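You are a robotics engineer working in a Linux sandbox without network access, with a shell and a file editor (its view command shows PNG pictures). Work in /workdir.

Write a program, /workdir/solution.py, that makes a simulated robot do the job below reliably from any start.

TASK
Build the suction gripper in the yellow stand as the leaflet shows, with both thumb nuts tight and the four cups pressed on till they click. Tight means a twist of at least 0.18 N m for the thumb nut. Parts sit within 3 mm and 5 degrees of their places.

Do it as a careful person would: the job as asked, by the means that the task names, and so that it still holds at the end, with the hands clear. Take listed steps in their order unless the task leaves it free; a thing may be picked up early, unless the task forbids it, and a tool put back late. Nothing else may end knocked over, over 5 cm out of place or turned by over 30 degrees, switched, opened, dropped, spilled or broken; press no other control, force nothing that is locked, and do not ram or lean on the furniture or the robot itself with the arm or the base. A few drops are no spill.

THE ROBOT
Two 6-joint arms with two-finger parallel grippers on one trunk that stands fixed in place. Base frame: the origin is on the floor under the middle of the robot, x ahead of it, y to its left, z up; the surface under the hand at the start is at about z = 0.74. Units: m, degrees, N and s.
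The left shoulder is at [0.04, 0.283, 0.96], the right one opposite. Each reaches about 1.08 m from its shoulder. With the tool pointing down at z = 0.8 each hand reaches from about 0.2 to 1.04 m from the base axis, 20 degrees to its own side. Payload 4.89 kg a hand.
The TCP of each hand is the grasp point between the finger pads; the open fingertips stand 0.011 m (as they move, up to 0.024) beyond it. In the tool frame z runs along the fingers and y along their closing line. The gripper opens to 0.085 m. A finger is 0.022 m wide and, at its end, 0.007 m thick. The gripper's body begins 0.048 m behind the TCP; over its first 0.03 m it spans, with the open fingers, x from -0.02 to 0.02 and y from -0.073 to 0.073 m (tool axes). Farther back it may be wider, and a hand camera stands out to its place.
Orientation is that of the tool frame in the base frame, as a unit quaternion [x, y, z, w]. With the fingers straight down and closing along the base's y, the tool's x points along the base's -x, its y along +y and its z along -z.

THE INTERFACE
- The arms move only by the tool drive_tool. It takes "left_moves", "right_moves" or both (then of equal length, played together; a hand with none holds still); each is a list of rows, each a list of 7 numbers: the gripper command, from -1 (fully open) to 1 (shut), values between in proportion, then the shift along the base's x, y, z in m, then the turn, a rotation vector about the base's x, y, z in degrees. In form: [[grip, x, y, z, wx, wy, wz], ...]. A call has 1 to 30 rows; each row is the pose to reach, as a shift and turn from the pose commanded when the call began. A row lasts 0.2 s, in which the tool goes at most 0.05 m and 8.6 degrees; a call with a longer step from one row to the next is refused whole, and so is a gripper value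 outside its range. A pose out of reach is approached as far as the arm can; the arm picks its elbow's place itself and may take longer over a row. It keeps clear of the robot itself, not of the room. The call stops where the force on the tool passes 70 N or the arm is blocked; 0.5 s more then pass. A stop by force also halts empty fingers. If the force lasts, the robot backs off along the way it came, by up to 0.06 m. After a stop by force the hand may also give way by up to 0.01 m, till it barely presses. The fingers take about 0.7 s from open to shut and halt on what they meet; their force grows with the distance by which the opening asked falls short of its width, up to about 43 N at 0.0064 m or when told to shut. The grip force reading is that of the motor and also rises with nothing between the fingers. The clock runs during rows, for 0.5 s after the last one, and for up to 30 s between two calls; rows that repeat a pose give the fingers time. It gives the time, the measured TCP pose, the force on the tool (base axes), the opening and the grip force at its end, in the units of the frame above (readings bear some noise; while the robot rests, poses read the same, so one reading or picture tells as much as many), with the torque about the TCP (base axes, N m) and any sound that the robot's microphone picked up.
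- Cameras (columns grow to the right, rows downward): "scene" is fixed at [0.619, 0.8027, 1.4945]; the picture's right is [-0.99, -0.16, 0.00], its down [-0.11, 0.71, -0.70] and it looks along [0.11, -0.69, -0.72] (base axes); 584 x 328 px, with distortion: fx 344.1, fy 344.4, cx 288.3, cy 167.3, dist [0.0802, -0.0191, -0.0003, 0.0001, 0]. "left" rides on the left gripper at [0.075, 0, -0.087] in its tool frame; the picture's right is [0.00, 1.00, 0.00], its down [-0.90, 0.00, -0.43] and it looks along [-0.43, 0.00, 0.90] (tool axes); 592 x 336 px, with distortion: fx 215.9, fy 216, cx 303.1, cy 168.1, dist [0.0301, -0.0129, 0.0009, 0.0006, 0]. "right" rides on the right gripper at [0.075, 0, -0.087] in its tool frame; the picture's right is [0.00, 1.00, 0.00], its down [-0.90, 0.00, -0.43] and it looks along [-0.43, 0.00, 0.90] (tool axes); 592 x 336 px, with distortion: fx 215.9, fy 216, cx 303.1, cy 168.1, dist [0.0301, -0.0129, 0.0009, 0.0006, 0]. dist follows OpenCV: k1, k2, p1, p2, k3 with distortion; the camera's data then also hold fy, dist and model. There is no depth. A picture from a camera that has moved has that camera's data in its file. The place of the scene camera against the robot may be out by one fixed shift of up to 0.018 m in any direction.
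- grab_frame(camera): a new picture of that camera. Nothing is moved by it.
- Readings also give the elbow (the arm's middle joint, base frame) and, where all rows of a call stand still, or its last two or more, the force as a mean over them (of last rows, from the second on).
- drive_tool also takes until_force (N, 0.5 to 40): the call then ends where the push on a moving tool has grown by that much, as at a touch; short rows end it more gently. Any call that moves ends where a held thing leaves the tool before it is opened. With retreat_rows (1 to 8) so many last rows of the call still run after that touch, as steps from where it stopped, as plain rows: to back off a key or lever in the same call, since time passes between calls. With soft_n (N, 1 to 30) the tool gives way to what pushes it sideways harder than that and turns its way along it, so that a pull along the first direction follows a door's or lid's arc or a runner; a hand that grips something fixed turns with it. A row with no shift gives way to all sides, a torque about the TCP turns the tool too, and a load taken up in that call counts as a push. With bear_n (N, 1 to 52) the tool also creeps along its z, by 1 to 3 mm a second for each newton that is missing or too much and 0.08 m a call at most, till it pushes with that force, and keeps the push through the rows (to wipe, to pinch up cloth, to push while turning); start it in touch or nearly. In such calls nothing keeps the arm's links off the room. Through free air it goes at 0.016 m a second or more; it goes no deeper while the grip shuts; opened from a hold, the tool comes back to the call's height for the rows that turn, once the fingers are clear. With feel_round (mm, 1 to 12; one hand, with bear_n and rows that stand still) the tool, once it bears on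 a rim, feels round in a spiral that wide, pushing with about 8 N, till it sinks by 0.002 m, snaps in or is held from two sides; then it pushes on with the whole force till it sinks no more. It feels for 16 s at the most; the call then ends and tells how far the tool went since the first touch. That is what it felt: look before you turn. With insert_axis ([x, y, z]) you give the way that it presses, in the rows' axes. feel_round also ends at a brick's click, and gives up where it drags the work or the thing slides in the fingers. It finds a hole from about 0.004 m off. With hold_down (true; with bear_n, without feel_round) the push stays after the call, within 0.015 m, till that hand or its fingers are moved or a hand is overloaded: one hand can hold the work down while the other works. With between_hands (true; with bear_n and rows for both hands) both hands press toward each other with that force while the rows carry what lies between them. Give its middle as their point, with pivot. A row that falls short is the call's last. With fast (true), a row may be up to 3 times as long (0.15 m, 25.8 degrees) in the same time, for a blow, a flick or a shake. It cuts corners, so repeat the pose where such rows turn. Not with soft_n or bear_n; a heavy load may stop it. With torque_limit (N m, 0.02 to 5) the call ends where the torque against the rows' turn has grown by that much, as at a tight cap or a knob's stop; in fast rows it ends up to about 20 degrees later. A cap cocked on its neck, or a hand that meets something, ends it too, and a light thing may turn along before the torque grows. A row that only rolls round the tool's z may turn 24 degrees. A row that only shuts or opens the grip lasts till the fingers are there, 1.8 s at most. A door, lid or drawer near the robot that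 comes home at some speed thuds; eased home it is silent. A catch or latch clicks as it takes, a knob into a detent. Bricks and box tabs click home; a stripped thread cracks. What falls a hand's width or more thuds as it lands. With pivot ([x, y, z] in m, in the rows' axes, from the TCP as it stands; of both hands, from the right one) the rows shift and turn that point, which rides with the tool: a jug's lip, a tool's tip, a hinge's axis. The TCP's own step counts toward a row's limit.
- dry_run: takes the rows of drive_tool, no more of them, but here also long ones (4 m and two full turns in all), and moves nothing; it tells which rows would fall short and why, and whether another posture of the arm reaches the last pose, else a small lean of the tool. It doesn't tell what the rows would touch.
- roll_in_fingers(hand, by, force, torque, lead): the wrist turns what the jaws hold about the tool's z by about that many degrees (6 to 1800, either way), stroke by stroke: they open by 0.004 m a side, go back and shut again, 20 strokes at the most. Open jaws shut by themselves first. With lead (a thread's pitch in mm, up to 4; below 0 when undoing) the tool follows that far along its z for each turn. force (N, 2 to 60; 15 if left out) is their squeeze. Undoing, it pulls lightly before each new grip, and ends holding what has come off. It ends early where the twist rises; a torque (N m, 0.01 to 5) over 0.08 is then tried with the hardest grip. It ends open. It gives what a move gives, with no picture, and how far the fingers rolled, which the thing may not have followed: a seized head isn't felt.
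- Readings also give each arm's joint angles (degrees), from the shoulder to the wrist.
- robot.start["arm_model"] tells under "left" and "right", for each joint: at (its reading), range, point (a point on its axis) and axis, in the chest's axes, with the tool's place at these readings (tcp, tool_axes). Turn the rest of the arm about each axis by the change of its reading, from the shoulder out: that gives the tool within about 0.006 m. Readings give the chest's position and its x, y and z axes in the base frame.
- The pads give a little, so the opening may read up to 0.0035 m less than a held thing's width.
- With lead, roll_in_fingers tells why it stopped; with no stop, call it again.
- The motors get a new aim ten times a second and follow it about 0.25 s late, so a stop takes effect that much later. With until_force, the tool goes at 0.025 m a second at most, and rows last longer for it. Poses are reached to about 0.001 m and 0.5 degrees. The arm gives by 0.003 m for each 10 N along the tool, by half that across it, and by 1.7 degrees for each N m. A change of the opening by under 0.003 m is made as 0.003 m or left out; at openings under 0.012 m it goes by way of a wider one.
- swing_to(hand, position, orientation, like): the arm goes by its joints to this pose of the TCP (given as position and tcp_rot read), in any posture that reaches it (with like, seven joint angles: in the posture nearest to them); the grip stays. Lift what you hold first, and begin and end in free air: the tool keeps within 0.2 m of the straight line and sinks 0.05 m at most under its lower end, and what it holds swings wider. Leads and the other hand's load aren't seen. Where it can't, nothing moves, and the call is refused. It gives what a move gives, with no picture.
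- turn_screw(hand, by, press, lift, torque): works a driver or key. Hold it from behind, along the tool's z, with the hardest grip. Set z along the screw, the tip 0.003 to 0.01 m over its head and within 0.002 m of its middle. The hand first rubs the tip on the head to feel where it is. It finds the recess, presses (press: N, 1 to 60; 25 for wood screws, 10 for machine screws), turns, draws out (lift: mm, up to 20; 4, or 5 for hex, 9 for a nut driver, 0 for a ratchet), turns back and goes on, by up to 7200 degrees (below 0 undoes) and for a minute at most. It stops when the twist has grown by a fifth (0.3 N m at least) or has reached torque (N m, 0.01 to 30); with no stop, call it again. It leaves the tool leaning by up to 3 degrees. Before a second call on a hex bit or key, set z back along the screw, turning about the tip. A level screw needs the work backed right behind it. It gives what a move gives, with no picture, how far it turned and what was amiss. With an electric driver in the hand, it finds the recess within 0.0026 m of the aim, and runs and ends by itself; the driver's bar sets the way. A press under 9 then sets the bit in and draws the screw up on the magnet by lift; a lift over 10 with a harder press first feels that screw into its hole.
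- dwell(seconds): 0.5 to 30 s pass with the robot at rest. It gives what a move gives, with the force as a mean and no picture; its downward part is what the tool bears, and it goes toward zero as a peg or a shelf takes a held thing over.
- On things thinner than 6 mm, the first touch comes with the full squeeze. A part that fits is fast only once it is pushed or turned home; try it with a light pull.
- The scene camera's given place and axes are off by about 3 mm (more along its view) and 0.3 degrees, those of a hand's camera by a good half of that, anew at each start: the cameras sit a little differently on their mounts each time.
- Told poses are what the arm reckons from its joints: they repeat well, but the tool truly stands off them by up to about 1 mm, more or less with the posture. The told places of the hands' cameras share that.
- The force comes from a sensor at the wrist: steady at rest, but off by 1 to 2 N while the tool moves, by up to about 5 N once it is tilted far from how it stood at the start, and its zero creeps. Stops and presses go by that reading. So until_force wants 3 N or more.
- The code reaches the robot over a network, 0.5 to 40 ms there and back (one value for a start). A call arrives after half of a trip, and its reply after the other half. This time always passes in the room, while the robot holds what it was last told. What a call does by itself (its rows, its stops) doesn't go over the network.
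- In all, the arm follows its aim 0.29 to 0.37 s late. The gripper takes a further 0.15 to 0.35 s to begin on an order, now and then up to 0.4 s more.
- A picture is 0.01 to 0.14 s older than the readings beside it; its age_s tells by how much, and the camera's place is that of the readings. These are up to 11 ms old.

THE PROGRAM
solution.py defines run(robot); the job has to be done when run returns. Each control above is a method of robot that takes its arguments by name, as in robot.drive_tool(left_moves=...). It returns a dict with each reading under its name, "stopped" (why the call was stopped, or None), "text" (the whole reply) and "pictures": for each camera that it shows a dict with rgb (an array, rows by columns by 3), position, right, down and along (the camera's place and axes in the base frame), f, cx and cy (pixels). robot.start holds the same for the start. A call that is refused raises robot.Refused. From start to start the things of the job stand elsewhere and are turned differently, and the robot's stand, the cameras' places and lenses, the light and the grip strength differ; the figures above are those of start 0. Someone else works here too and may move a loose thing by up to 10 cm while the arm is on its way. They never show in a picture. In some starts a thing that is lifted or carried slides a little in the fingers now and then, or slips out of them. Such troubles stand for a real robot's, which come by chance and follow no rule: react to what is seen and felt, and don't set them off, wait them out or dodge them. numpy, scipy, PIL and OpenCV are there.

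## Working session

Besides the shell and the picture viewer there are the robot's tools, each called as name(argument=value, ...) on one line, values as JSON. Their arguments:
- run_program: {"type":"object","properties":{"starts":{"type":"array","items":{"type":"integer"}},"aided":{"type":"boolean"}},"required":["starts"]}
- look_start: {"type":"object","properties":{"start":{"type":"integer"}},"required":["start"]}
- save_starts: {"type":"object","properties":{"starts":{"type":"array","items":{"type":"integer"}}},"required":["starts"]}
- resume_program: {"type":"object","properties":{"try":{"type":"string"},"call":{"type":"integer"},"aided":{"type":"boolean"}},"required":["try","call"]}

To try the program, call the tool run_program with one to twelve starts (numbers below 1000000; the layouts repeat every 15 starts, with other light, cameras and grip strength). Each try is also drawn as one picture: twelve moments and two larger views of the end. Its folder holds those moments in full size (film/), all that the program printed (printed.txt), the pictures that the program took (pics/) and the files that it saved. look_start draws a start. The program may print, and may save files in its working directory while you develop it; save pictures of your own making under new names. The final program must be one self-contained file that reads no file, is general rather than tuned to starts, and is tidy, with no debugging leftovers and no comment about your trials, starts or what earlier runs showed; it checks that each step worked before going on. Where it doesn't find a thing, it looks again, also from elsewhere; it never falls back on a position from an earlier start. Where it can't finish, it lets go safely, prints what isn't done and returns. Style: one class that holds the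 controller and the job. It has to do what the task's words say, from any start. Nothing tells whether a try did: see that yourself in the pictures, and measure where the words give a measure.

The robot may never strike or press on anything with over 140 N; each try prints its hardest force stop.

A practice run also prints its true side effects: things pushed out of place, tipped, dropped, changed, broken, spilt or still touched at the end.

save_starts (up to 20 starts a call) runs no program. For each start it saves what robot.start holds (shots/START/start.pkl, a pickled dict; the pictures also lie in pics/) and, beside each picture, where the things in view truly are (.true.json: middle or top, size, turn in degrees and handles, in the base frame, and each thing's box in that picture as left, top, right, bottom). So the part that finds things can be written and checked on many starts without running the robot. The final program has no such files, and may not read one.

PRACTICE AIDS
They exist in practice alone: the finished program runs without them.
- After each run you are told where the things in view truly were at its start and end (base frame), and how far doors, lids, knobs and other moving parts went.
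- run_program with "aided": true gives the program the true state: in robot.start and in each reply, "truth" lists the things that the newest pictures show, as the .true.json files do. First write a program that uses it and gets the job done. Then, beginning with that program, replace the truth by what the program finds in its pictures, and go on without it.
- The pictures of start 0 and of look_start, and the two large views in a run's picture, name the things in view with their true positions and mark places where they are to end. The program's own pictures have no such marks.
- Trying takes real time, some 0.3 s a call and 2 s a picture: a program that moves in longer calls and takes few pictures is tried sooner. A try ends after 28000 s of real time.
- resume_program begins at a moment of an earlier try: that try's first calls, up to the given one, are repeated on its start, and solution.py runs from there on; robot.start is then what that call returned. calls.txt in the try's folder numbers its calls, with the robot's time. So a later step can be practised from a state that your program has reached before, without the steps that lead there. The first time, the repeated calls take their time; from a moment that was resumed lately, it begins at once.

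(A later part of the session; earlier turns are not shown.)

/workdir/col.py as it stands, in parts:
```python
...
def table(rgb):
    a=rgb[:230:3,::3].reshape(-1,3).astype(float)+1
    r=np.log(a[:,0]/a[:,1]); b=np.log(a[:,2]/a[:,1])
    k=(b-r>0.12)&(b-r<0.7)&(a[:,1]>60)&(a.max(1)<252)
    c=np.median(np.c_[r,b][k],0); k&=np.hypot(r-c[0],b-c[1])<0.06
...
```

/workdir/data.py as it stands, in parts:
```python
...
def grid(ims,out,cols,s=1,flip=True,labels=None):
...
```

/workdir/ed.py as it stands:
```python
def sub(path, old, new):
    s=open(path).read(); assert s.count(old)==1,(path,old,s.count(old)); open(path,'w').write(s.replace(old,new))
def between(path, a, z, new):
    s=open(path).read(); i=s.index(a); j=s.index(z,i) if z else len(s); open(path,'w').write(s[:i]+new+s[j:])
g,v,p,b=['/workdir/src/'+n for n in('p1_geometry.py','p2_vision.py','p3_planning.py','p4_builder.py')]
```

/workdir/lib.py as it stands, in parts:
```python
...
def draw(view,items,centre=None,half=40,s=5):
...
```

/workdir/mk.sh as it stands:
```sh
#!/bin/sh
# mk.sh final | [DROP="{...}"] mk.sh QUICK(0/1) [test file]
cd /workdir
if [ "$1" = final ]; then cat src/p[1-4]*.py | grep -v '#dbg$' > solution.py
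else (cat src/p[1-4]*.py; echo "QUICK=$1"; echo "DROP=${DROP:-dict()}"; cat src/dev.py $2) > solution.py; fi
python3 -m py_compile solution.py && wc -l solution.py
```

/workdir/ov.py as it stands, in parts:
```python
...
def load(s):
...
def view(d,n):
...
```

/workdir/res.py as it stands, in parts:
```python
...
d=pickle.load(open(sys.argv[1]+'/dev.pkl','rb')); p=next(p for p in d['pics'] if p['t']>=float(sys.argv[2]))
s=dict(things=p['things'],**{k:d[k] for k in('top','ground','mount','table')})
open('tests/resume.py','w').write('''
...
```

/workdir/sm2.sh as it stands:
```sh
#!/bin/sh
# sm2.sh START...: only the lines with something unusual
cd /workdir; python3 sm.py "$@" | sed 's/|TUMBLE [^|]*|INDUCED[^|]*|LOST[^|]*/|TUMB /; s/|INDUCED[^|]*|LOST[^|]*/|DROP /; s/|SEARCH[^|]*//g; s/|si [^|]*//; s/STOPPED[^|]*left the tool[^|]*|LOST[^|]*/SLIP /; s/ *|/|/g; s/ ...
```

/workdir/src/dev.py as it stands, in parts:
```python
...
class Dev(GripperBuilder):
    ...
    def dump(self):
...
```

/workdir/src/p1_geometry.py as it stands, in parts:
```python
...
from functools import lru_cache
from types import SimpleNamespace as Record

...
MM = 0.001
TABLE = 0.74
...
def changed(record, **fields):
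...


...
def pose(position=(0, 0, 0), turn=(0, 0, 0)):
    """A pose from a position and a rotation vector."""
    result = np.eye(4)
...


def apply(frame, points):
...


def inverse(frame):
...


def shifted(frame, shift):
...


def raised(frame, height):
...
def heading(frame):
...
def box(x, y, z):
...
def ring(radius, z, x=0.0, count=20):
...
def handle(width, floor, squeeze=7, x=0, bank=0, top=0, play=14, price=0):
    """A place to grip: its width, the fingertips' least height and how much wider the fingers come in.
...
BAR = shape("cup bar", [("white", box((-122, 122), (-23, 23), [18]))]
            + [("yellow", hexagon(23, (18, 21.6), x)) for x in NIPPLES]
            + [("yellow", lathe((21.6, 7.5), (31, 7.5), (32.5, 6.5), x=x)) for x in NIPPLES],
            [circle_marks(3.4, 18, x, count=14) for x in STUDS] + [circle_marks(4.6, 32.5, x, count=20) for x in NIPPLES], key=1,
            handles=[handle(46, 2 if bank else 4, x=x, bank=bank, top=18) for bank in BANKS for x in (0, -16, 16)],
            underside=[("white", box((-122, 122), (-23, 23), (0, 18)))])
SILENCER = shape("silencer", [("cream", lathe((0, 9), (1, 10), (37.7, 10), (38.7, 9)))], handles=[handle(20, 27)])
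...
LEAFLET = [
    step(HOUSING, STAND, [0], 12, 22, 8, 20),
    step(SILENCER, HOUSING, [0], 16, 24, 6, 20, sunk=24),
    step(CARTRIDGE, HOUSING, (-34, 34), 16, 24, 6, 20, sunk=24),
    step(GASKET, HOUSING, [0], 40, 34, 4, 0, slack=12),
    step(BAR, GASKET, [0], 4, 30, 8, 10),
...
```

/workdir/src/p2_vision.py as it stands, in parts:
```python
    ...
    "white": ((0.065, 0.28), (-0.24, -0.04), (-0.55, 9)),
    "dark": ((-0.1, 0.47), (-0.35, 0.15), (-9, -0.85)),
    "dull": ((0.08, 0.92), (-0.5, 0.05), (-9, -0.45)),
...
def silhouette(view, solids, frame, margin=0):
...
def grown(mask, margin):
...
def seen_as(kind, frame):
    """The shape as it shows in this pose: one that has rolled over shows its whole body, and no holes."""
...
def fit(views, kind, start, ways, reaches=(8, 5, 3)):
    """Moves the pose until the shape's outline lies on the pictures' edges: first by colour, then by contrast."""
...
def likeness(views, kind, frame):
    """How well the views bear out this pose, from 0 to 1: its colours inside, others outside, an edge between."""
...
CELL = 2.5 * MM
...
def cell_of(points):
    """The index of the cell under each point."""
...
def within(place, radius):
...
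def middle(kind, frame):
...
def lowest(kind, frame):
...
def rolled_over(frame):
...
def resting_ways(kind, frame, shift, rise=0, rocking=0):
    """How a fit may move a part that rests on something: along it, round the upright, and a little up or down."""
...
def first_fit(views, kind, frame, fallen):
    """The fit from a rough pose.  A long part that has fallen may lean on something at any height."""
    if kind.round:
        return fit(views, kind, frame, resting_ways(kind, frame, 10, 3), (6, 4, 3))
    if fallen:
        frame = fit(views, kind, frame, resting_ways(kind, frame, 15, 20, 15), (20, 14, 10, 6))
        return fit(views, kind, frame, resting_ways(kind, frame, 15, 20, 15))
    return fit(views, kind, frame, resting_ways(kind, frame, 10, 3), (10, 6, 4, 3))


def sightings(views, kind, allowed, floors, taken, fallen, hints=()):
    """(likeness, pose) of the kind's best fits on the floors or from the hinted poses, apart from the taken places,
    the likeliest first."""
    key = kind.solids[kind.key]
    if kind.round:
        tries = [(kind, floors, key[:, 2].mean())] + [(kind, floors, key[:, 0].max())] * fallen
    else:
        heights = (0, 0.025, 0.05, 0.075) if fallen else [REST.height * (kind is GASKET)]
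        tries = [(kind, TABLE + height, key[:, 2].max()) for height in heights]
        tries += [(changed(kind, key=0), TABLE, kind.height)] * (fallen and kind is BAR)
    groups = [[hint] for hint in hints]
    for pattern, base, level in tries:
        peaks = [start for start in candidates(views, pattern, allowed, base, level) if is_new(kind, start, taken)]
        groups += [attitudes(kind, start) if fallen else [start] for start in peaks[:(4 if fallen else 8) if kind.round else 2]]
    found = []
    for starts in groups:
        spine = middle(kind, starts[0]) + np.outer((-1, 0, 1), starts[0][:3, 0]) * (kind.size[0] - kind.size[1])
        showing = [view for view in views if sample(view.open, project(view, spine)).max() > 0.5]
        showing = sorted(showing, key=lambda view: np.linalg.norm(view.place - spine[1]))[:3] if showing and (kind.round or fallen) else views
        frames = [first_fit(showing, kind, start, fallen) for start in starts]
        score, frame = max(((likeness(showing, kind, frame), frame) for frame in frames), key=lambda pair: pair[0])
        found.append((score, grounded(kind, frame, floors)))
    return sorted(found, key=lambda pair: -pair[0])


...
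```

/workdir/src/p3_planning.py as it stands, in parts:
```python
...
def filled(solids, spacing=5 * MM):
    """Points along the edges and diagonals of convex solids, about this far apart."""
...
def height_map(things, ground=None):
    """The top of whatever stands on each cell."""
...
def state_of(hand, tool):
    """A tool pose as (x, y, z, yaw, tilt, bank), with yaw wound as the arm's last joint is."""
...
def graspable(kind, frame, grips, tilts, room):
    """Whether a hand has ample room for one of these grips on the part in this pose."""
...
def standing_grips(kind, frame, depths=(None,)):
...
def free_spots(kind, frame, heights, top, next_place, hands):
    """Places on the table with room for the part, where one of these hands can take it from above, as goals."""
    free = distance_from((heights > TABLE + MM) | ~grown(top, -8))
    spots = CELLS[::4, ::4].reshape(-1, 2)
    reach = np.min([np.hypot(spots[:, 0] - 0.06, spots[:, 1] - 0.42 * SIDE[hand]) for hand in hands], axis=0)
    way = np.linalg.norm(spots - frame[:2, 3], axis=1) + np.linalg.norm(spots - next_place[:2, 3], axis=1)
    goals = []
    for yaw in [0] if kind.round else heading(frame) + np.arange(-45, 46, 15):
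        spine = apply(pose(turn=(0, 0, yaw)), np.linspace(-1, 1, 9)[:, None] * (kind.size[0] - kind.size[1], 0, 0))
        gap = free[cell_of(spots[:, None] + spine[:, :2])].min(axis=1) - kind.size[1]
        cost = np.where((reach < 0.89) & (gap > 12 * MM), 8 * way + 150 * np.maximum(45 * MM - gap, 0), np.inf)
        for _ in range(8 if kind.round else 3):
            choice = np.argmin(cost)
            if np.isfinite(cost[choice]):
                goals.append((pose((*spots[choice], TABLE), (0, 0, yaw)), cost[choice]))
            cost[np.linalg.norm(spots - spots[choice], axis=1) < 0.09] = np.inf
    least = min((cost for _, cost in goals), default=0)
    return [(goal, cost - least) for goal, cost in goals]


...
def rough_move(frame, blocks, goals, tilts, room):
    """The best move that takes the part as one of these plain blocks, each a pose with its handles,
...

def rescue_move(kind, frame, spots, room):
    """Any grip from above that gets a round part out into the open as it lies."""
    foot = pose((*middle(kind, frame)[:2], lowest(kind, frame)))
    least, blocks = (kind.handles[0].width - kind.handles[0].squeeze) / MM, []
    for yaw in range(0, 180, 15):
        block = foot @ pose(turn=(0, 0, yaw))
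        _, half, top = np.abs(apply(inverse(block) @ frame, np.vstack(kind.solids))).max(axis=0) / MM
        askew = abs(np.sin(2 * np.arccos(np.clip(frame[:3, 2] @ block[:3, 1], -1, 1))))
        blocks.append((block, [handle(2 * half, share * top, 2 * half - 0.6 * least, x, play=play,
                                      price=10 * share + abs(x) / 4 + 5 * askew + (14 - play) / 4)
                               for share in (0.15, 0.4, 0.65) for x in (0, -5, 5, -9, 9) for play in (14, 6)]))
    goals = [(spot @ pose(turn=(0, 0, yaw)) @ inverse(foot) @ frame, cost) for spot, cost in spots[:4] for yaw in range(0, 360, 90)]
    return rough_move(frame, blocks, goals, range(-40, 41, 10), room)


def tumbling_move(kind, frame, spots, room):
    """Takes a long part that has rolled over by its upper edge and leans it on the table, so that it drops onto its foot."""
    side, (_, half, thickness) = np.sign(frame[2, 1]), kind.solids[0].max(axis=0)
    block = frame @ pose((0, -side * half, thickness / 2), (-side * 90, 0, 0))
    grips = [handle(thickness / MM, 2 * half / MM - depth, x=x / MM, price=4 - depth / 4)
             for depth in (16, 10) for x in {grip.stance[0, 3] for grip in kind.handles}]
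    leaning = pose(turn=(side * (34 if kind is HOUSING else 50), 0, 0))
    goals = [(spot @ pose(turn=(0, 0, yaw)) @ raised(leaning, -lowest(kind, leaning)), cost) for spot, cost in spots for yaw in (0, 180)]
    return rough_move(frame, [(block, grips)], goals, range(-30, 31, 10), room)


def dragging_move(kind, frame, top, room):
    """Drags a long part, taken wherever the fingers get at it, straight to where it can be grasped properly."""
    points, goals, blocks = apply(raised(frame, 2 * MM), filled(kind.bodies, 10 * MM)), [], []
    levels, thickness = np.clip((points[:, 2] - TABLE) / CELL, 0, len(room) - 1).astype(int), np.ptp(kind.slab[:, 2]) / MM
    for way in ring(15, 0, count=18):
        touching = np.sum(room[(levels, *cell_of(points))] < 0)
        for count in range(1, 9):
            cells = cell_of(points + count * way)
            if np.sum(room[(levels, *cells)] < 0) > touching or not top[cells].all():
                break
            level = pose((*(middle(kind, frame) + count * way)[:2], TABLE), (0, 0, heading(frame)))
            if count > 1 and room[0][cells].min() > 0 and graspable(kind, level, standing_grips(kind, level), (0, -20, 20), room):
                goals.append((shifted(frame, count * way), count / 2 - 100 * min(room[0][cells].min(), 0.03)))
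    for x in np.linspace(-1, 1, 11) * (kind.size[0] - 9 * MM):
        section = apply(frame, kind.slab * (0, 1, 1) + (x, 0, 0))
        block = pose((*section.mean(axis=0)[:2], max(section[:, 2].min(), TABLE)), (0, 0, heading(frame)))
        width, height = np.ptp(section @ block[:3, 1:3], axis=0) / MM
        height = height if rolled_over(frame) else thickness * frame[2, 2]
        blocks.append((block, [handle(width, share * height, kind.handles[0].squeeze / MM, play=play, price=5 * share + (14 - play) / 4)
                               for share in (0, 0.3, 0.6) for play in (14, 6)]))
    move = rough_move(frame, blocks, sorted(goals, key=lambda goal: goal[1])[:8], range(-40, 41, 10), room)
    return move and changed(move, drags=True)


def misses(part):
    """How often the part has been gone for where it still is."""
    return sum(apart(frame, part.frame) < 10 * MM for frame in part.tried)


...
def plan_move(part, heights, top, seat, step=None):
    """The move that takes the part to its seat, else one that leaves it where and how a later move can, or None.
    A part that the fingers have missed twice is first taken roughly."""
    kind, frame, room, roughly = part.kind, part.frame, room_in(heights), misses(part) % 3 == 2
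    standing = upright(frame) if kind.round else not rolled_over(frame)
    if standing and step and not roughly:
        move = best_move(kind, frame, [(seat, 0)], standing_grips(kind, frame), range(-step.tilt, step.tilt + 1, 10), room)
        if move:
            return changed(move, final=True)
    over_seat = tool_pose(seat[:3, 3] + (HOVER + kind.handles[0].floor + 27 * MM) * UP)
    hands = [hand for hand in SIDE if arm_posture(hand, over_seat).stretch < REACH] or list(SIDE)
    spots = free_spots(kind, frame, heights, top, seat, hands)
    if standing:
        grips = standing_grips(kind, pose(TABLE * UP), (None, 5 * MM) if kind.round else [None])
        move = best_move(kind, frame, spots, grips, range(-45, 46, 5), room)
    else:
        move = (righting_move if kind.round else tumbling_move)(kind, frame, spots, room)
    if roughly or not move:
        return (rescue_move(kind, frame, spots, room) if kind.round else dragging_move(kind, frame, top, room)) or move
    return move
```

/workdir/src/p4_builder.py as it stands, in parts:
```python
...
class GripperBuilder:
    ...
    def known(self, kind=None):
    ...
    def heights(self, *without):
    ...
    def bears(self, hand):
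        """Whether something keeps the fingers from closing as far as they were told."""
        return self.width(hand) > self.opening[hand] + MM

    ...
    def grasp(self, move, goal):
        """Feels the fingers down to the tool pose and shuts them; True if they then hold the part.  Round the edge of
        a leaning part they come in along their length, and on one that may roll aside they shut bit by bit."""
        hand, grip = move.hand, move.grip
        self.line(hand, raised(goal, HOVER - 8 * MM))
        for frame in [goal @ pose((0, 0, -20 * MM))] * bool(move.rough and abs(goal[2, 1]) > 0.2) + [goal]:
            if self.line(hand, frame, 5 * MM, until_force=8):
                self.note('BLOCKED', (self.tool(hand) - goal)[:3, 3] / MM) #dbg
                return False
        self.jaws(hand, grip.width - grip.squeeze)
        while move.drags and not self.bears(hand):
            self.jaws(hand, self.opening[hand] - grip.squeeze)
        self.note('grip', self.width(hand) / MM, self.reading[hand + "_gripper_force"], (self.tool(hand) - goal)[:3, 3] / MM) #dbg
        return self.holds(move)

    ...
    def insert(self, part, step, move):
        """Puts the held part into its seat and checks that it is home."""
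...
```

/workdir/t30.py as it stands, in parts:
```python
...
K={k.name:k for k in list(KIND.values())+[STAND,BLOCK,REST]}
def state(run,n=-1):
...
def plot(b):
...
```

```bash
cd /workdir; N=50 W=210 ./sm2.sh 208 209 210 211 212 213 214 215 | grep -v "^|@\|aside stra"; grep -v found runs/030_start212/log.txt | cut -c1-130 | tail -22
```

```text
030_start208
336 gasket L -90/0_0|hov 0.80|DROP|@0.74 [0.846 0.215 0.787] 21.27
413 cup bar L -90/0_14|hov 0.54|DROP|sits 0.01 [3.9 -0.4 17.4]|sits 0.01 [0.8 0.7 15.2]|@0.63 [0.975 0.088 0.758] 136.3
458 PLAN cup bar None
030_start209
174 gasket L 90/0_0|hov 0.79|DROP|@0.81 [0.767 0.373 0.759] 0.00
244 cup bar L -90/0_0|hov 0.60|DROP|sits 0.01 [-1.1 0.5 29.6]|sits 0.01 [-0.1 0.4 18.6]|@0.71 [0.702 0.117 0.756] 0.00
030_start210
56 housing L -90/0_0|hov 0.82|DROP|sits 0.11 [-0.1 1.3 0.9]|sits 0.07 [-0.5 0.4 22.1]|@0.57 [0.850 0.136 0.790] 10.09
218 gasket L 90/0_0|hov 0.78|DROP|@0.81 [0.820 0.239 0.750] 5.82
287 cup bar L -90/0_0|hov 0.65|DROP|@0.69 [0.780 0.101 0.756] 0.00
030_start211
203 gasket L 90/0_0|hov 0.78|DROP|@0.79 [0.798 0.126 0.754] 28.47
244 gasket DRAG l -91/10_-0|hov 0.71|@0.79 [0.789 0.120 0.747] 10.47
279 gasket l -89/0_0|hov 0.78|ih 0.81 [0.4 -0.1 -0.3] [-0.3 -0.0 0.2]|pd [0.4 0.0 -0.6]
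334 cup bar L -90/0_0|hov 0.65|DROP|sits 0.03 [1.8 -0.5 -1.8]|sits 0.01 [-0.1 -0.1 -0.0]|@0.67 [0.666 0.044 0.756] 0.00
030_start212
64 housing L -90/0_0|hov 0.68|DROP|@0.59 [0.941 0.096 0.763] 89.75
106 housing ROUGH l -89/6_56|hov 0.64|ih 0.73 [1.9 0.1 -1.3] [-0.0 -0.0 -0.1]|pd [-0.4 -0.2 -0.9]|@0.62 [0.926 0.252 0.777] 0.00
181 silencer l -15/35_0|hov 0.01|@0.66 [1.047 0.007 0.750] 90
209 PLAN silencer None
030_start213
73 housing L -90/0_0|hov 0.77|DROP|@0.67 [0.926 0.212 0.777] 0.00
216 gasket L -90/0_0|hov 0.79|DROP|@0.81 [0.759 0.090 0.742] 0.00
290 cup bar L -90/0_0|hov 0.68|DROP|sits 0.02 [1.4 0.7 29.1]|sits 0.01 [-0.0 -0.3 -1.5]|@0.72 [0.660 0.023 0.756] 0.00
030_start214
158 gasket L -90/0_0|hov 0.78|DROP|@0.81 [0.823 0.268 0.756] 0.00
030_start215
37 housing L -90/10_0|hov 0.56|DROP|@0.38 [0.901 0.158 0.779] 4.64
186 gasket L -90/0_0|hov 0.81|DROP|@0.79 [0.803 0.193 0.756] 0.00
257 cup bar L -90/0_0|hov 0.66|DROP|@0.63 [0.734 0.035 0.756] 0.00
  106 spotted housing 0.59 [0.941 0.096 0.763] 89.75
  106 PLAN housing rough left 15.4 (0.924 0.095 0.800 -81 10_0)>(0.910 0.249 0.789 -89 6_56)
  112 hover 0.64 [-0.1 -0.5] -0.08
  118 grip 40 30.8 [-0.0 0.6 -0.1]
  118 held 0.54 [-2.1 0.1 0.3]
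  120 in hand 0.73 [1.9 0.1 -1.3] [-0.0 -0.0 -0.1]
  127 put down [-0.4 -0.2 -0.9]
  132 SEARCH housing [0.950 0.253 0.740]
  150 spotted housing 0.62 [0.926 0.252 0.777] 0.00
  150 PLAN housing final left 18.9 (0.926 0.252 0.780 -87 0_0)>(0.851 0.011 0.792 -90 0_0)
  156 sight 0.74 [-0.4 0.0 -0.1] [-0.2 -0.0 0.2]
  159 hover 0.64 [-0.1 -0.5] -0.01
  165 grip 46.1 31.1 [0.1 -0.1 0.2]
  165 held 0.56 [-0.2 -0.1 0.2]
  168 in hand 0.76 [0.1 0.1 -1.4] [0.1 0.0 0.0]
  178 pressed [0.5 -1.2 -1.3] (0.10 -2.00 -2.30) True
  181 sits 0.61 [-0.3 0.3 -0.0]
  181 PLAN silencer stage left 14.6 (1.007 0.001 0.793 -15 35_0)>(0.903 0.192 0.793 -15 35_0)
  184 hover 0.01 [-1.0 2.8] 0.00
  184 SEARCH silencer [1.014 -0.001 0.740]
  209 spotted silencer 0.66 [1.047 0.007 0.750] 90
  209 PLAN silencer None
```

```bash
cd /workdir; python3 t30.py 208 212; python3 pv.py 208 445 460 2>&1 | tail -2; cat pv.py | head -12
```

```text
"""pv.py START t0 t1 [step] : whole pictures taken between these times"""
from ov import *
d=load(sys.argv[1]); N=[i for i,q in enumerate(d['pics']) if float(sys.argv[2])<=q['t']<=float(sys.argv[3])][::int(sys.argv[4]) if len(sys.argv)>4 else 1][:9]
ims=[np.clip(255*(view(d,n).rgb*np.float32([0.43,0.51,0.57]))**0.65,0,255).astype(np.uint8) for n in N]
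grid(ims,'pics/a.png',2 if len(ims)<=4 else 3,flip=False,labels=['#%d t%.0f %s'%(n,d['pics'][n]['t'],d['pics'][n]['hand']) for n in N])
```

View /workdir/pics/a.png

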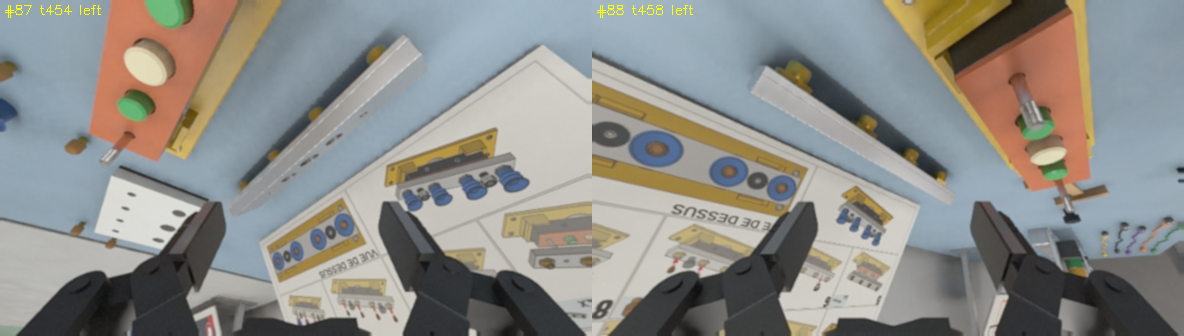

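```bash
cd /workdir; cat > /tmp/e.py <<'E'
import sys; sys.path.insert(0,'/workdir')
from ed import *
between(p,"def rescue_move(","def tumbling_move(",'''def round_blocks(kind, frame, foot):
    """A round part as plain blocks on this foot, one for each way that the fingers may close."""
    least, blocks = (kind.handles[0].width - kind.handles[0].squeeze) / MM, []
    for yaw in range(0, 180, 15):
        block = foot @ pose(turn=(0, 0, yaw))
        _, half, top = np.abs(apply(inverse(block) @ frame, np.vstack(kind.solids))).max(axis=0) / MM
        askew = abs(np.sin(2 * np.arccos(np.clip(frame[:3, 2] @ block[:3, 1], -1, 1))))
        blocks.append((block, [handle(2 * half, share * top, 2 * half - 0.6 * least, x, play=play,
                                      price=10 * share + abs(x) / 4 + 5 * askew + (14 - play) / 4)
                               for share in (0.15, 0.4, 0.65) for x in (0, -5, 5, -9, 9) for play in (14, 6)]))
    return blocks


def long_blocks(kind, frame, places, banks):
    """A long part as plain blocks, one for each of these places along it and each bank of the fingers."""
    blocks = []
    for x, bank in product(places, banks):
        section = apply(frame, kind.slab * (0, 1, 1) + (x, 0, 0))
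        block = pose(section.mean(axis=0), (0, 0, heading(frame))) @ pose(turn=(bank, 0, 0))
        width, height = np.ptp(section @ block[:3, 1:3], axis=0)
        block = block @ pose((0, 0, -height / 2))
        height = height if rolled_over(frame) else np.ptp(kind.slab[:, 2]) * frame[2, 2]
        grips = [handle(width / MM, share * height / MM, kind.handles[0].squeeze / MM, play=play, price=5 * share + (14 - play + abs(bank)) / 4)
                 for share in (0, 0.3, 0.6) for play in (14, 6)]
        blocks.append((raised(block, max(TABLE - block[2, 3], 0)), grips))
    return blocks


def rescue_move(kind, frame, spots, room):
    """Any grip from above that gets a fallen part out into the open as it lies."""
    foot = pose((*middle(kind, frame)[:2], lowest(kind, frame)), (0, 0, 0 if kind.round else heading(frame)))
    goals = [(spot @ pose(turn=(0, 0, yaw)) @ inverse(foot) @ frame, cost) for spot, cost in spots[:4 if kind.round else 8]
             for yaw in range(0, 360, 90 if kind.round else 180)]
    if kind.round:
        return rough_move(frame, round_blocks(kind, frame, foot), goals, range(-70, 71, 10), room)
    goals = [(goal, cost) for goal, cost in goals if tumbling_move(kind, goal, spots[:3], room)]
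    return rough_move(frame, long_blocks(kind, frame, (0, -16 * MM, 16 * MM), range(-30, 31, 10)), goals, range(-30, 31, 10), room)


''')
between(p,"def dragging_move(","def misses(",'''def dragging_move(kind, frame, top, room):
    """Drags a long part, taken wherever the fingers get at it, straight to where it can be grasped properly."""
    points, goals = apply(raised(frame, 2 * MM), filled(kind.bodies, 10 * MM)), []
    levels = np.clip((points[:, 2] - TABLE) / CELL, 0, len(room) - 1).astype(int)
    for way in ring(15, 0, count=18):
        touching = np.sum(room[(levels, *cell_of(points))] < 0)
        for count in range(1, 9):
            cells = cell_of(points + count * way)
            if np.sum(room[(levels, *cells)] < 0) > touching or not top[cells].all():
                break
            level = pose((*(middle(kind, frame) + count * way)[:2], TABLE), (0, 0, heading(frame)))
            if count > 1 and room[0][cells].min() > 0 and graspable(kind, level, standing_grips(kind, level), (0, -20, 20), room):
                goals.append((shifted(frame, count * way), count / 2 - 100 * min(room[0][cells].min(), 0.03)))
    blocks = long_blocks(kind, frame, np.linspace(-1, 1, 11) * (kind.size[0] - 9 * MM), (0, -15, 15))
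    move = rough_move(frame, blocks, sorted(goals, key=lambda goal: goal[1])[:8], range(-40, 41, 10), room)
    return move and changed(move, drags=True)


''')
sub(p,"""        return (rescue_move(kind, frame, spots, room) if kind.round else dragging_move(kind, frame, top, room)) or move
""","""        rescue = (kind.round or not standing) and rescue_move(kind, frame, spots, room)
        return rescue or (not kind.round and dragging_move(kind, frame, top, room)) or move
""")
sub(p,"""    least = min((cost for _, cost in goals), default=0)
    return [(goal, cost - least) for goal, cost in goals]
""","""    goals.sort(key=lambda pair: pair[1])
    return [(goal, cost - goals[0][1]) for goal, cost in goals]
""")
sub(g,"from types import","from itertools import product\nfrom types import")
sub(b,"return self.width(hand) > self.opening[hand] + MM","return self.width(hand) > max(self.opening[hand], 0) + MM")
sub(b,"while move.drags and not self.bears(hand):","while move.rough and self.opening[hand] > 0 and not self.bears(hand):")
sub(b,"on one that may roll aside they shut bit by bit","on a fallen one, which may roll aside, they shut bit by bit")
E
python3 /tmp/e.py; ./mk.sh 1; cat > t41.py <<'E'
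"""t41.py RUN kind x,y,z : sight a fallen part in the last two pictures and plan for it"""
from t30 import *
import time
d,b=state(sys.argv[1]); kind=K[sys.argv[2]]; p=[t for t in b.things if t.kind is kind and t.frame is None][0]
vs=[view(d,n) for n in (-2,-1)]; c=np.array(eval(sys.argv[3]))
s,p.frame=sightings(vs,kind,within(c,0.05),height_map(b.known()),[],True)[0]; print(s,middle(kind,p.frame).round(3),p.frame[:3,2].round(2),p.frame[:3,0].round(2))
pickle.dump(p.frame,open('/tmp/f.pkl','wb'))
step=[s for s in LEAFLET if s.kind is kind][0]; host=b.known(step.host)[0]; t=time.time()
m=plan_move(p,b.heights(p),b.top,host.frame@step.seats[0],step); print(time.time()-t, m and (m.hand,m.rough,m.drags,round(m.score,1),state_of(m.hand,m.pick).round(3),state_of(m.hand,m.put).round(3),m.grip.width))
cv2.imwrite('pics/a.png',plot(b))
E
python3 t41.py 208 "cup bar" 0.975,0.088,0.758; python3 t41.py 212 silencer 1.047,0.007,0.75
```

```text
1522 solution.py
0.6331883021237609 [0.975 0.088 0.758] [-0.69  0.   -0.72] [ 0.02  1.   -0.01]
1.0553991794586182 ('left', True, False, np.float64(11.1), array([  0.976,   0.104,   0.776, -91.002,   0.   ,  20.   ]), array([  0.751,   0.196,   0.776, -91.002,   0.   ,  20.   ]), np.float64(0.03649118273775742))
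0.6615432259742222 [1.047 0.007 0.75 ] [-0.86 -0.51  0.  ] [-0. -0. -1.]
2.6256885528564453 ('left', True, False, np.float64(2.1), array([ 1.034e+00,  2.100e-02,  7.670e-01,  1.350e+02, -5.000e+01,
        0.000e+00]), array([  0.897,   0.203,   0.767, 135.   , -50.   ,  -0.   ]), np.float64(0.042031450080382046))
```

```bash
cd /workdir; cat > /tmp/e.py <<'E'
import sys; sys.path.insert(0,'/workdir')
from ed import *
sub('/workdir/res.py',"s=dict(things=p['things'],","s=dict(things=[(k,f if f is not None or len(sys.argv)<4 else pickle.load(open('/tmp/f.pkl','rb')),b) for k,f,b in p['things']],")
E
python3 /tmp/e.py; tail -4 runs/030_start212/calls.txt; tail -4 runs/030_start208/calls.txt; python3 res.py runs/030_start212 208 f; DROP="{'stop':'cartridge'}" ./mk.sh 1 tests/resume.py
```

```text
108 205.4 s grab_frame
109 209.3 s drive_tool
110 209.3 s grab_frame
111 217.8 s drive_tool
230 454.4 s grab_frame
231 458.1 s drive_tool
232 458.1 s grab_frame
233 471.6 s drive_tool
[('silencer', True)] 209.3
1538 solution.py
```

resume_program(try="030_start212", call=110)

```text
start 212: the program ran to its end; ended at 286 s after 34 calls; force stops 0; side effects: none; picture: runs/031_start212/film.png
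truly, at the start (base frame, m): ejector housing middle [0.948, 0.313, 0.777], turned -74.0 degrees; ejector cartridge middle [0.692, -0.26, 0.759], turned -122.0 degrees; ejector cartridge middle [0.797, -0.244, 0.759], turned 44.0 degrees; silencer middle [1.013, -0.002, 0.759], turned -12.0 degrees; gasket middle [0.808, 0.263, 0.756], turned -99.0 degrees; cup bar middle [0.713, 0.042, 0.756], turned -90.0 degrees; bronze strainer middle [0.944, 0.033, 0.75], turned -40.0 degrees; bronze strainer middle [1.042, -0.291, 0.75], turned -93.0 degrees; bronze strainer middle [0.765, -0.079, 0.75], turned -51.0 degrees; bronze strainer middle [0.915, -0.148, 0.75], turned -104.0 degrees; thumb nut middle [0.669, 0.272, 0.753], turned 6.0 degrees; thumb nut middle [0.724, 0.201, 0.753], turned 23.0 degrees; bellows cup middle [0.78, -0.39, 0.76], turned 55.0 degrees; bellows cup middle [0.775, 0.0, 0.76], turned 87.0 degrees; bellows cup middle [0.641, 0.055, 0.76], turned -176.0 degrees; bellows cup middle [0.786, -0.185, 0.76], turned 84.0 degrees
truly, at the end (base frame, m): ejector housing middle [0.85, 0.01, 0.789], turned -90.0 degrees; ejector cartridge middle [0.692, -0.26, 0.759], turned -122.0 degrees; ejector cartridge middle [0.797, -0.244, 0.759], turned 44.0 degrees; silencer middle [1.065, 0.007, 0.75], turned 113.0 degrees; gasket middle [0.808, 0.263, 0.756], turned -99.0 degrees; cup bar middle [0.713, 0.042, 0.756], turned -90.0 degrees; bronze strainer middle [1.01, -0.017, 0.746], turned 172.0 degrees; bronze strainer middle [1.042, -0.291, 0.75], turned -93.0 degrees; bronze strainer middle [0.765, -0.079, 0.75], turned -51.0 degrees; bronze strainer middle [0.915, -0.148, 0.75], turned -104.0 degrees; thumb nut middle [0.724, 0.201, 0.753],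 turned 23.0 degrees; bellows cup middle [0.78, -0.39, 0.76], turned 55.0 degrees; bellows cup middle [0.775, 0.0, 0.76], turned 87.0 degrees; bellows cup middle [0.641, 0.055, 0.76], turned -176.0 degrees; bellows cup middle [0.786, -0.185, 0.76], turned 84.0 degrees; orange plug middle [0.695, 0.602, 0.747], turned 171.0 degrees
Stopped: the hand can't get at the silencer
Not done: 1 x silencer
Not done: 2 x cartridge
Not done: 1 x gasket
Not done: 1 x cup bar
Not done: 2 x thumb nut
Not done: 4 x strainer
Not done: 4 x cup
```

```bash
cd /workdir; grep -v found runs/031_start212/log.txt | cut -c1-130; python3 t41.py 030_start208/../030_start208 "cup bar" 0.975,0.088,0.758 2>/dev/null; python3 t41.py runs/030_start208 "cup bar" 0.975,0.088,0.758 >/dev/null; python3 res.py runs/030_start208 458 f; DROP="{'stop':'thumb nut'}" ./mk.sh 1 tests/resume.py
```

```text
  209 PLAN silencer rough left 2.1 (1.034 0.021 0.767 135 -50_0)>(0.897 0.203 0.767 135 -50_-0)
  217 hover 0.87 [0.4 -0.2] -0.27
  221 BLOCKED [0.7 0.1 4.9]
  223 SEARCH silencer [1.047 0.007 0.740]
  242 spotted silencer 0.68 [1.048 0.007 0.750] 90
  242 PLAN silencer rough left 1.8 (1.035 0.020 0.772 135 -50_0)>(0.897 0.203 0.772 135 -50_0)
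  250 hover 0.86 [-0.4 0.0] 0.38
  257 grip 0.00 24.5 [-0.1 -0.2 0.2]
  260 SEARCH silencer [1.048 0.007 0.740]
  279 spotted silencer 0.61 [1.065 0.008 0.750] 90
  279 PLAN silencer None
[('cup bar', True)] 458.1
1538 solution.py
```

resume_program(try="030_start208", call=232)

```text
start 208: the program ran to its end; ended at 1352 s after 252 calls; force stops 0; side effects: none; picture: runs/032_start208/film.png
truly, at the start (base frame, m): ejector housing middle [0.701, 0.261, 0.777], turned 97.0 degrees; ejector cartridge middle [1.002, -0.273, 0.759], turned 1.0 degrees; ejector cartridge middle [0.948, -0.286, 0.759], turned 62.0 degrees; silencer middle [0.73, 0.066, 0.759], turned 125.0 degrees; gasket middle [0.845, 0.346, 0.756], turned -78.0 degrees; cup bar middle [0.961, 0.07, 0.756], turned -101.0 degrees; bronze strainer middle [0.747, -0.005, 0.75], turned 153.0 degrees; bronze strainer middle [0.799, -0.059, 0.75], turned 123.0 degrees; bronze strainer middle [0.813, -0.268, 0.75], turned 7.0 degrees; bronze strainer middle [0.861, -0.293, 0.75], turned 110.0 degrees; thumb nut middle [0.717, 0.387, 0.753], turned -86.0 degrees; thumb nut middle [0.854, 0.486, 0.753], turned 123.0 degrees; bellows cup middle [0.671, 0.115, 0.76], turned -132.0 degrees; bellows cup middle [0.664, -0.071, 0.76], turned 90.0 degrees; bellows cup middle [0.734, -0.063, 0.76], turned 64.0 degrees; bellows cup middle [0.994, -0.21, 0.76], turned -79.0 degrees
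truly, at the end (base frame, m): ejector housing middle [0.85, 0.11, 0.789], turned 90.0 degrees; ejector cartridge middle [0.85, 0.144, 0.787], turned 60.0 degrees; ejector cartridge middle [0.85, 0.076, 0.787], turned 152.0 degrees; silencer middle [0.85, 0.11, 0.787], turned 124.0 degrees; gasket middle [0.85, 0.111, 0.794], turned -90.0 degrees; cup bar middle [0.946, 0.113, 0.757], turned -95.0 degrees; bronze strainer middle [0.747, -0.005, 0.75], turned 153.0 degrees; bronze strainer middle [0.799, -0.059, 0.75], turned 123.0 degrees; bronze strainer middle [0.813, -0.268, 0.75], turned 7.0 degrees; bronze strainer middle [0.861, -0.293, 0.75], turned 110.0 degrees; thumb nut middle [0.717, 0.387, 0.753], turned -86.0 degrees; thumb nut middle [0.854, 0.486, 0.753], turned 123.0 degrees; bellows cup middle [0.671, 0.115, 0.76], turned -132.0 degrees; bellows cup middle [0.664, -0.071, 0.76], turned 90.0 degrees; bellows cup middle [0.734, -0.063, 0.76], turned 64.0 degrees; bellows cup middle [0.994, -0.21, 0.76], turned -79.0 degrees
Stopped: the cup bar won't go home
Not done: 1 x cup bar
Not done: 2 x thumb nut
Not done: 4 x strainer
Not done: 4 x cup
```

```bash
cd /workdir; grep -v found runs/032_start208/log.txt | cut -c1-130 | head -50
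```

```text
  458 PLAN cup bar rough left 11.1 (0.976 0.104 0.776 -91 0_20)>(0.751 0.196 0.776 -91 0_20)
  465 hover 0.52 [0.6 6.2] 0.40
  465 PLAN cup bar rough left 12.1 (0.976 0.110 0.776 -91 0_20)>(0.751 0.176 0.776 -91 0_20)
  468 hover 0.52 [0.0 -0.8] -0.01
  474 grip 35.6 15 [-0.6 0.5 1.5]
  474 held 0.01 [-0.4 -0.0 1.6]
  475 STOPPED  3 (left hand): the held thing left the tool; the commanded pose is now the  [0.952 0.117 0.822] (1.20 0.00 0.20)
  475 LOST cup bar 28.9 False
  478 SEARCH cup bar [0.952 0.101 0.740]
  500 spotted cup bar 0.63 [0.975 0.088 0.758] 136.2
  500 PLAN cup bar rough left 9.6 (0.976 0.104 0.776 -93 0_20)>(0.751 0.196 0.776 -93 0_20)
  514 hover 0.52 [1.1 5.7] 0.38
  514 PLAN cup bar rough left 11.9 (0.977 0.110 0.776 -93 0_20)>(0.751 0.176 0.776 -93 0_20)
  516 hover 0.52 [-0.0 0.3] 0.00
  522 grip 35.6 15.5 [-0.1 0.0 1.4]
  522 held 0.05 [-0.2 -0.1 1.3]
  524 STOPPED  5 (left hand): the held thing left the tool; the commanded pose is now the  [0.934 0.123 0.842] (1.00 -0.70 -0.10)
  524 LOST cup bar 29.3 False
  526 SEARCH cup bar [0.933 0.107 0.740]
  548 spotted cup bar 0.58 [0.944 0.095 0.748] 127.3
  548 PLAN cup bar rough left 10.7 (0.939 0.114 0.793 -92 20_0)>(0.720 0.218 0.805 -77 20_0)
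  561 hover 0.15 [-1.0 -2.2] -0.13
  561 SEARCH cup bar [0.944 0.095 0.740]
  582 spotted cup bar 0.59 [0.945 0.094 0.747] 131.8
  582 PLAN cup bar rough left 8.7 (0.940 0.114 0.792 -92 20_0)>(0.720 0.218 0.804 -77 20_0)
  596 hover 0.15 [-2.2 -1.9] -0.10
  596 SEARCH cup bar [0.945 0.094 0.740]
  617 spotted cup bar 0.61 [0.939 0.095 0.758] 160.8
  617 PLAN cup bar drag right 13.4 (0.929 -0.018 0.775 88 0_-15)>(0.944 -0.044 0.775 88 0_-15)
  635 hover 0.11 [0.1 4.8] -0.12
  635 SEARCH cup bar [0.939 0.095 0.740]
  661 spotted cup bar 0.58 [0.944 0.094 0.747] 133.4
  661 PLAN cup bar rough left 9.4 (0.940 0.114 0.792 -92 20_0)>(0.721 0.218 0.803 -77 20_0)
  661 PLAN cup bar rough left 8.4 (0.940 0.114 0.792 -92 20_0)>(0.721 0.218 0.803 -77 20_0)
  676 hover 0.15 [-2.2 0.5] -0.13
  676 SEARCH cup bar [0.944 0.094 0.740]
  698 spotted cup bar 0.62 [0.940 0.095 0.747] 164.6
  698 PLAN cup bar drag left 13.7 (0.942 0.211 0.764 88 -20_0)>(0.957 0.237 0.764 88 -20_-0)
  711 hover 0.19 [-0.7 3.3] 0.01
  711 SEARCH cup bar [0.940 0.095 0.740]
  735 spotted cup bar 0.63 [0.939 0.095 0.757] 162.9
  735 PLAN cup bar drag left 14.5 (0.941 0.213 0.773 -92 30_0)>(0.957 0.239 0.773 -92 30_0)
  751 hover 0.11 [-1.8 1.8] 0.01
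  751 SEARCH cup bar [0.939 0.095 0.740]
  774 spotted cup bar 0.58 [0.940 0.095 0.744] 168.1
  774 PLAN cup bar drag left 13.8 (0.943 0.209 0.779 88 -10_0)>(0.958 0.235 0.779 88 -10_0)
  774 PLAN cup bar drag left 13.5 (0.943 0.211 0.764 88 -20_0)>(0.959 0.237 0.764 88 -20_0)
  789 hover 0.25 [-1.4 3.5] 0.11
  789 SEARCH cup bar [0.940 0.095 0.740]
  814 spotted cup bar 0.55 [0.941 0.095 0.744] 166.5
```

```bash
cd /workdir; python3 ov.py 208 465 640 hover,held
```

```text
(no output)
```

View /workdir/pics/a.png

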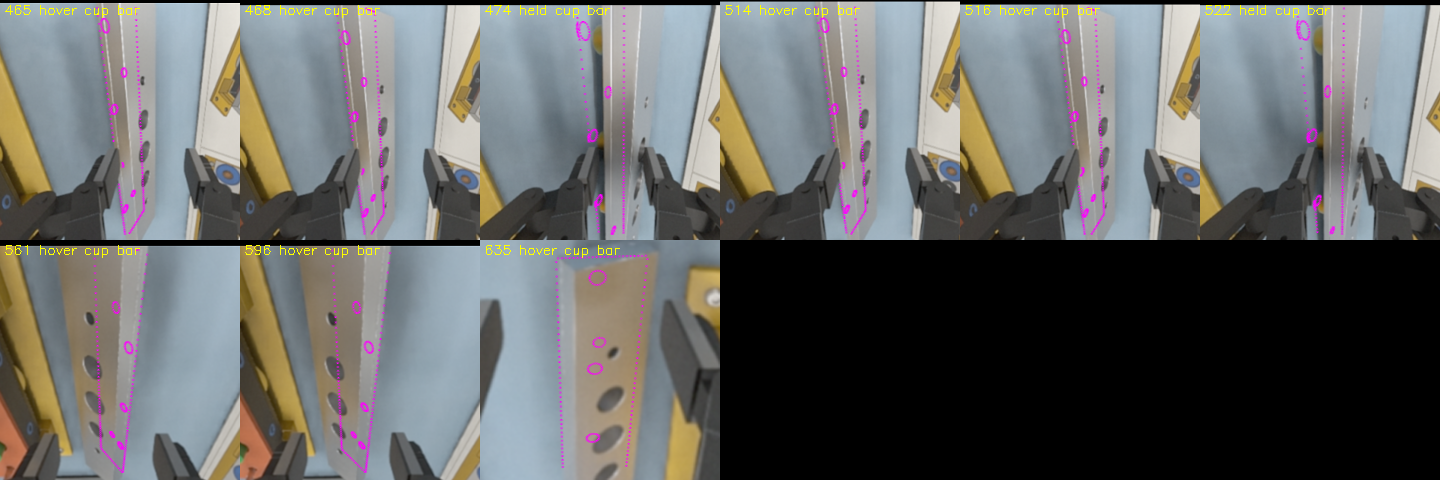

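```bash
cd /workdir; cat > t42.py <<'E'
from t30 import *
d=load('runs/032_start208'); N=[i for i,q in enumerate(d['pics']) if 544<=q['t']<=636]
print([(n,round(d['pics'][n]['t'])) for n in N])
true=pose((0.946,0.113,0.757),(0,0,-95))
for r in (136,-136):
    f=true@pose(turn=(r,0,0))@pose((0,0,-BAR.height/2))
    vs=[view(d,n) for n in N[:3]]
    print(r,[round(likeness([v],BAR,f),2) for v in vs], lowest(BAR,f))
    if r==R if (R:=int(sys.argv[1])) else 0:
        for v in vs:
            m=grown(silhouette(v,[BAR.slab],f),-2)&v.open
            print(np.percentile(v.logs[m],[5,25,50,75,95],axis=0).T.round(2).tolist())
        grid([draw(v,[(seen_as(BAR,f),f)],s=0.8) for v in vs],'pics/a.png',3,flip=False)
E
python3 t42.py -136
```

```text
[(12, 544), (13, 548), (14, 561), (15, 563), (16, 567), (17, 579), (18, 582), (19, 596), (20, 598), (21, 601), (22, 613), (23, 617), (24, 635)]
136 [np.float64(0.03), np.float64(0.04), np.float64(0.02)] 0.7397640128288504
-136 [np.float64(0.04), np.float64(0.02), np.float64(0.03)] 0.7397640128288504
[[-0.01, 0.06, 0.16, 0.17, 0.2], [-0.18, -0.13, -0.12, -0.04, 0.01], [-0.41, -0.19, 0.03, 0.22, 0.41]]
[[0.05, 0.17, 0.17, 0.19, 0.23], [-0.21, -0.15, -0.13, -0.12, -0.04], [-0.46, -0.09, 0.03, 0.16, 0.37]]
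[[0.01, 0.15, 0.19, 0.25, 0.28], [-0.4, -0.3, -0.17, -0.12, -0.02], [-0.76, -0.45, -0.35, -0.19, -0.03]]
```

View /workdir/pics/a.png

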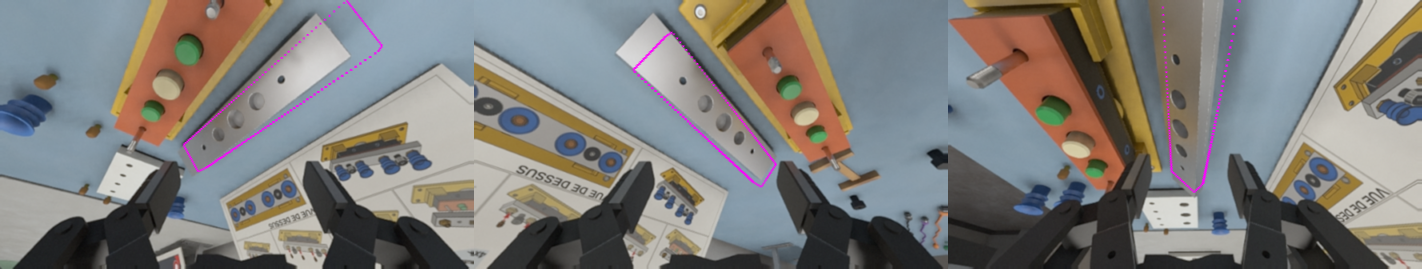

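```bash
cd /workdir; cat > /tmp/e.py <<'E'
import sys; sys.path.insert(0,'/workdir')
from ed import *
sub(v,'''    "dark": (''','''    "steel": ((0.065, 0.35), (-0.5, -0.04), (-0.9, 9)),
    "dark": (''')
sub(g,'underside=[("white", box((-122, 122), (-23, 23), (0, 18)))])','underside=[("steel", box((-122, 122), (-23, 23), (0, 18)))])')
E
python3 /tmp/e.py; ./mk.sh 1; cat > t42.py <<'E'
from t30 import *
d,b=state('runs/032_start208',12); ims=[]
for N in ((12,13),(17,18),(22,23)):
    vs=[view(d,n) for n in N]; c=np.array([0.944,0.094,0.75])
    S=sightings(vs,BAR,within(c,0.03),height_map(b.known()),[],True)
    for s,f in S[:3]: print(N,round(s,2),middle(BAR,f).round(3),f[:3,2].round(2),f[:3,0].round(2),round(lowest(BAR,f),3))
    f=S[0][1]; h=view(d,N[1]+1); print(' hover',likeness([h],BAR,fit([h],BAR,f,resting_ways(BAR,f,6))))
    if len(ims)<3: ims+=[draw(v,[(seen_as(BAR,f),f)],s=0.8) for v in vs+[h]]
grid(ims,'pics/a.png',3,flip=False)
E
python3 t42.py
```

```text
1523 solution.py
(12, 13) 0.62 [0.944 0.095 0.748] [ 0.79 -0.03 -0.61] [0.04 1.   0.  ] 0.728
(12, 13) 0.05 [0.939 0.075 0.82 ] [ 0.56 -0.62 -0.54] [0.76 0.65 0.03] 0.796
(12, 13) 0.05 [0.954 0.106 0.808] [ 0.86  0.52 -0.01] [-0.52  0.85  0.09] 0.774
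 hover 0.32284313967429157
(17, 18) 0.63 [0.945 0.094 0.747] [ 0.76 -0.03 -0.65] [ 0.04  1.   -0.  ] 0.729
(17, 18) 0.05 [0.94  0.076 0.82 ] [ 0.57 -0.63 -0.54] [0.76 0.65 0.03] 0.796
(17, 18) 0.05 [0.945 0.088 0.836] [ 0.48  0.61 -0.63] [-0.82  0.57 -0.08] 0.808
 hover 0.31634740088874713
(22, 23) 0.67 [0.939 0.095 0.758] [ 0.29 -0.01 -0.96] [ 0.04  1.   -0.  ] 0.74
(22, 23) 0.06 [0.979 0.09  0.783] [-0.54 -0.8  -0.25] [-0.83  0.55  0.03] 0.757
(22, 23) 0.06 [0.946 0.087 0.836] [ 0.44  0.57 -0.69] [-0.82  0.56 -0.06] 0.811
 hover 0.28143132834988194
```

View /workdir/pics/a.png

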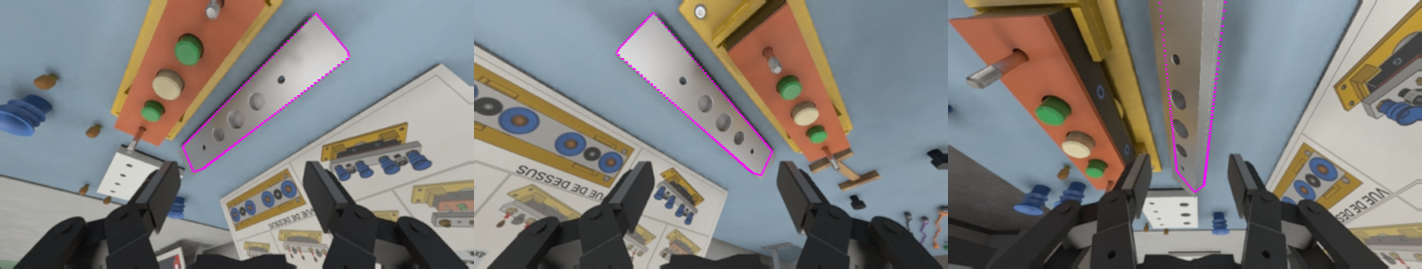

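```bash
cd /workdir; cat > /tmp/e.py <<'E'
import sys; sys.path.insert(0,'/workdir')
from ed import *
between(v,"    if fallen:\n        frame = fit(views, kind, frame, resting_ways(kind, frame, 15, 20, 15), (20","def sightings(",'''    if not fallen:
        return fit(views, kind, frame, resting_ways(kind, frame, 10, 3), (10, 6, 4, 3))
    for reaches in ((20, 14, 10, 6), (8, 5, 3)):
        frame = fit(views, kind, frame, resting_ways(kind, frame, 15, 20, 15), reaches)
    for _ in range(2):
        if TABLE - 0.03 < lowest(kind, frame) < TABLE - 2 * MM:
            frame = fit(views, kind, raised(frame, TABLE - lowest(kind, frame)), resting_ways(kind, frame, 15, 0, 15), (14, 8, 5, 3))
    return frame


''')
sub(v,"A long part that has fallen may lean on something at any height.","A long part that has fallen may lean on something at any height, but isn't sunk in the table.")
E
python3 /tmp/e.py; ./mk.sh 1; sed -i 's/S\[:3\]/S[:1]/; s/^    if len(ims)/    m=grown(silhouette(h,[BAR.slab],f),-2)\&h.open; print(np.percentile(h.logs[m],[5,25,50,75,95],axis=0).T.round(2).tolist())\n    if len(ims)/' t42.py; python3 t42.py
```

```text
1527 solution.py
(12, 13) 0.49 [0.935 0.096 0.77 ] [ 0.98 -0.05 -0.21] [ 0.04  1.   -0.01] 0.745
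 hover 0.09406555225827055
[[0.14, 0.22, 0.25, 0.27, 0.29], [-0.49, -0.37, -0.31, -0.22, -0.11], [-0.94, -0.51, -0.45, -0.39, -0.22]]
(17, 18) 0.39 [0.938 0.095 0.761] [ 0.57 -0.06 -0.82] [ 0.06  1.   -0.04] 0.74
 hover 0.32047342985310473
[[0.11, 0.15, 0.23, 0.26, 0.29], [-0.47, -0.34, -0.24, -0.13, -0.09], [-0.77, -0.49, -0.4, -0.21, -0.03]]
(22, 23) 0.33 [0.932 0.095 0.766] [-0.51  0.02  0.86] [ 0.04  1.   -0.  ] 0.74
 hover 0.03247916263161869
[[0.0, 0.21, 0.27, 0.29, 0.31], [-0.54, -0.41, -0.34, -0.19, 0.01], [-0.61, -0.32, -0.23, -0.12, 0.02]]
```

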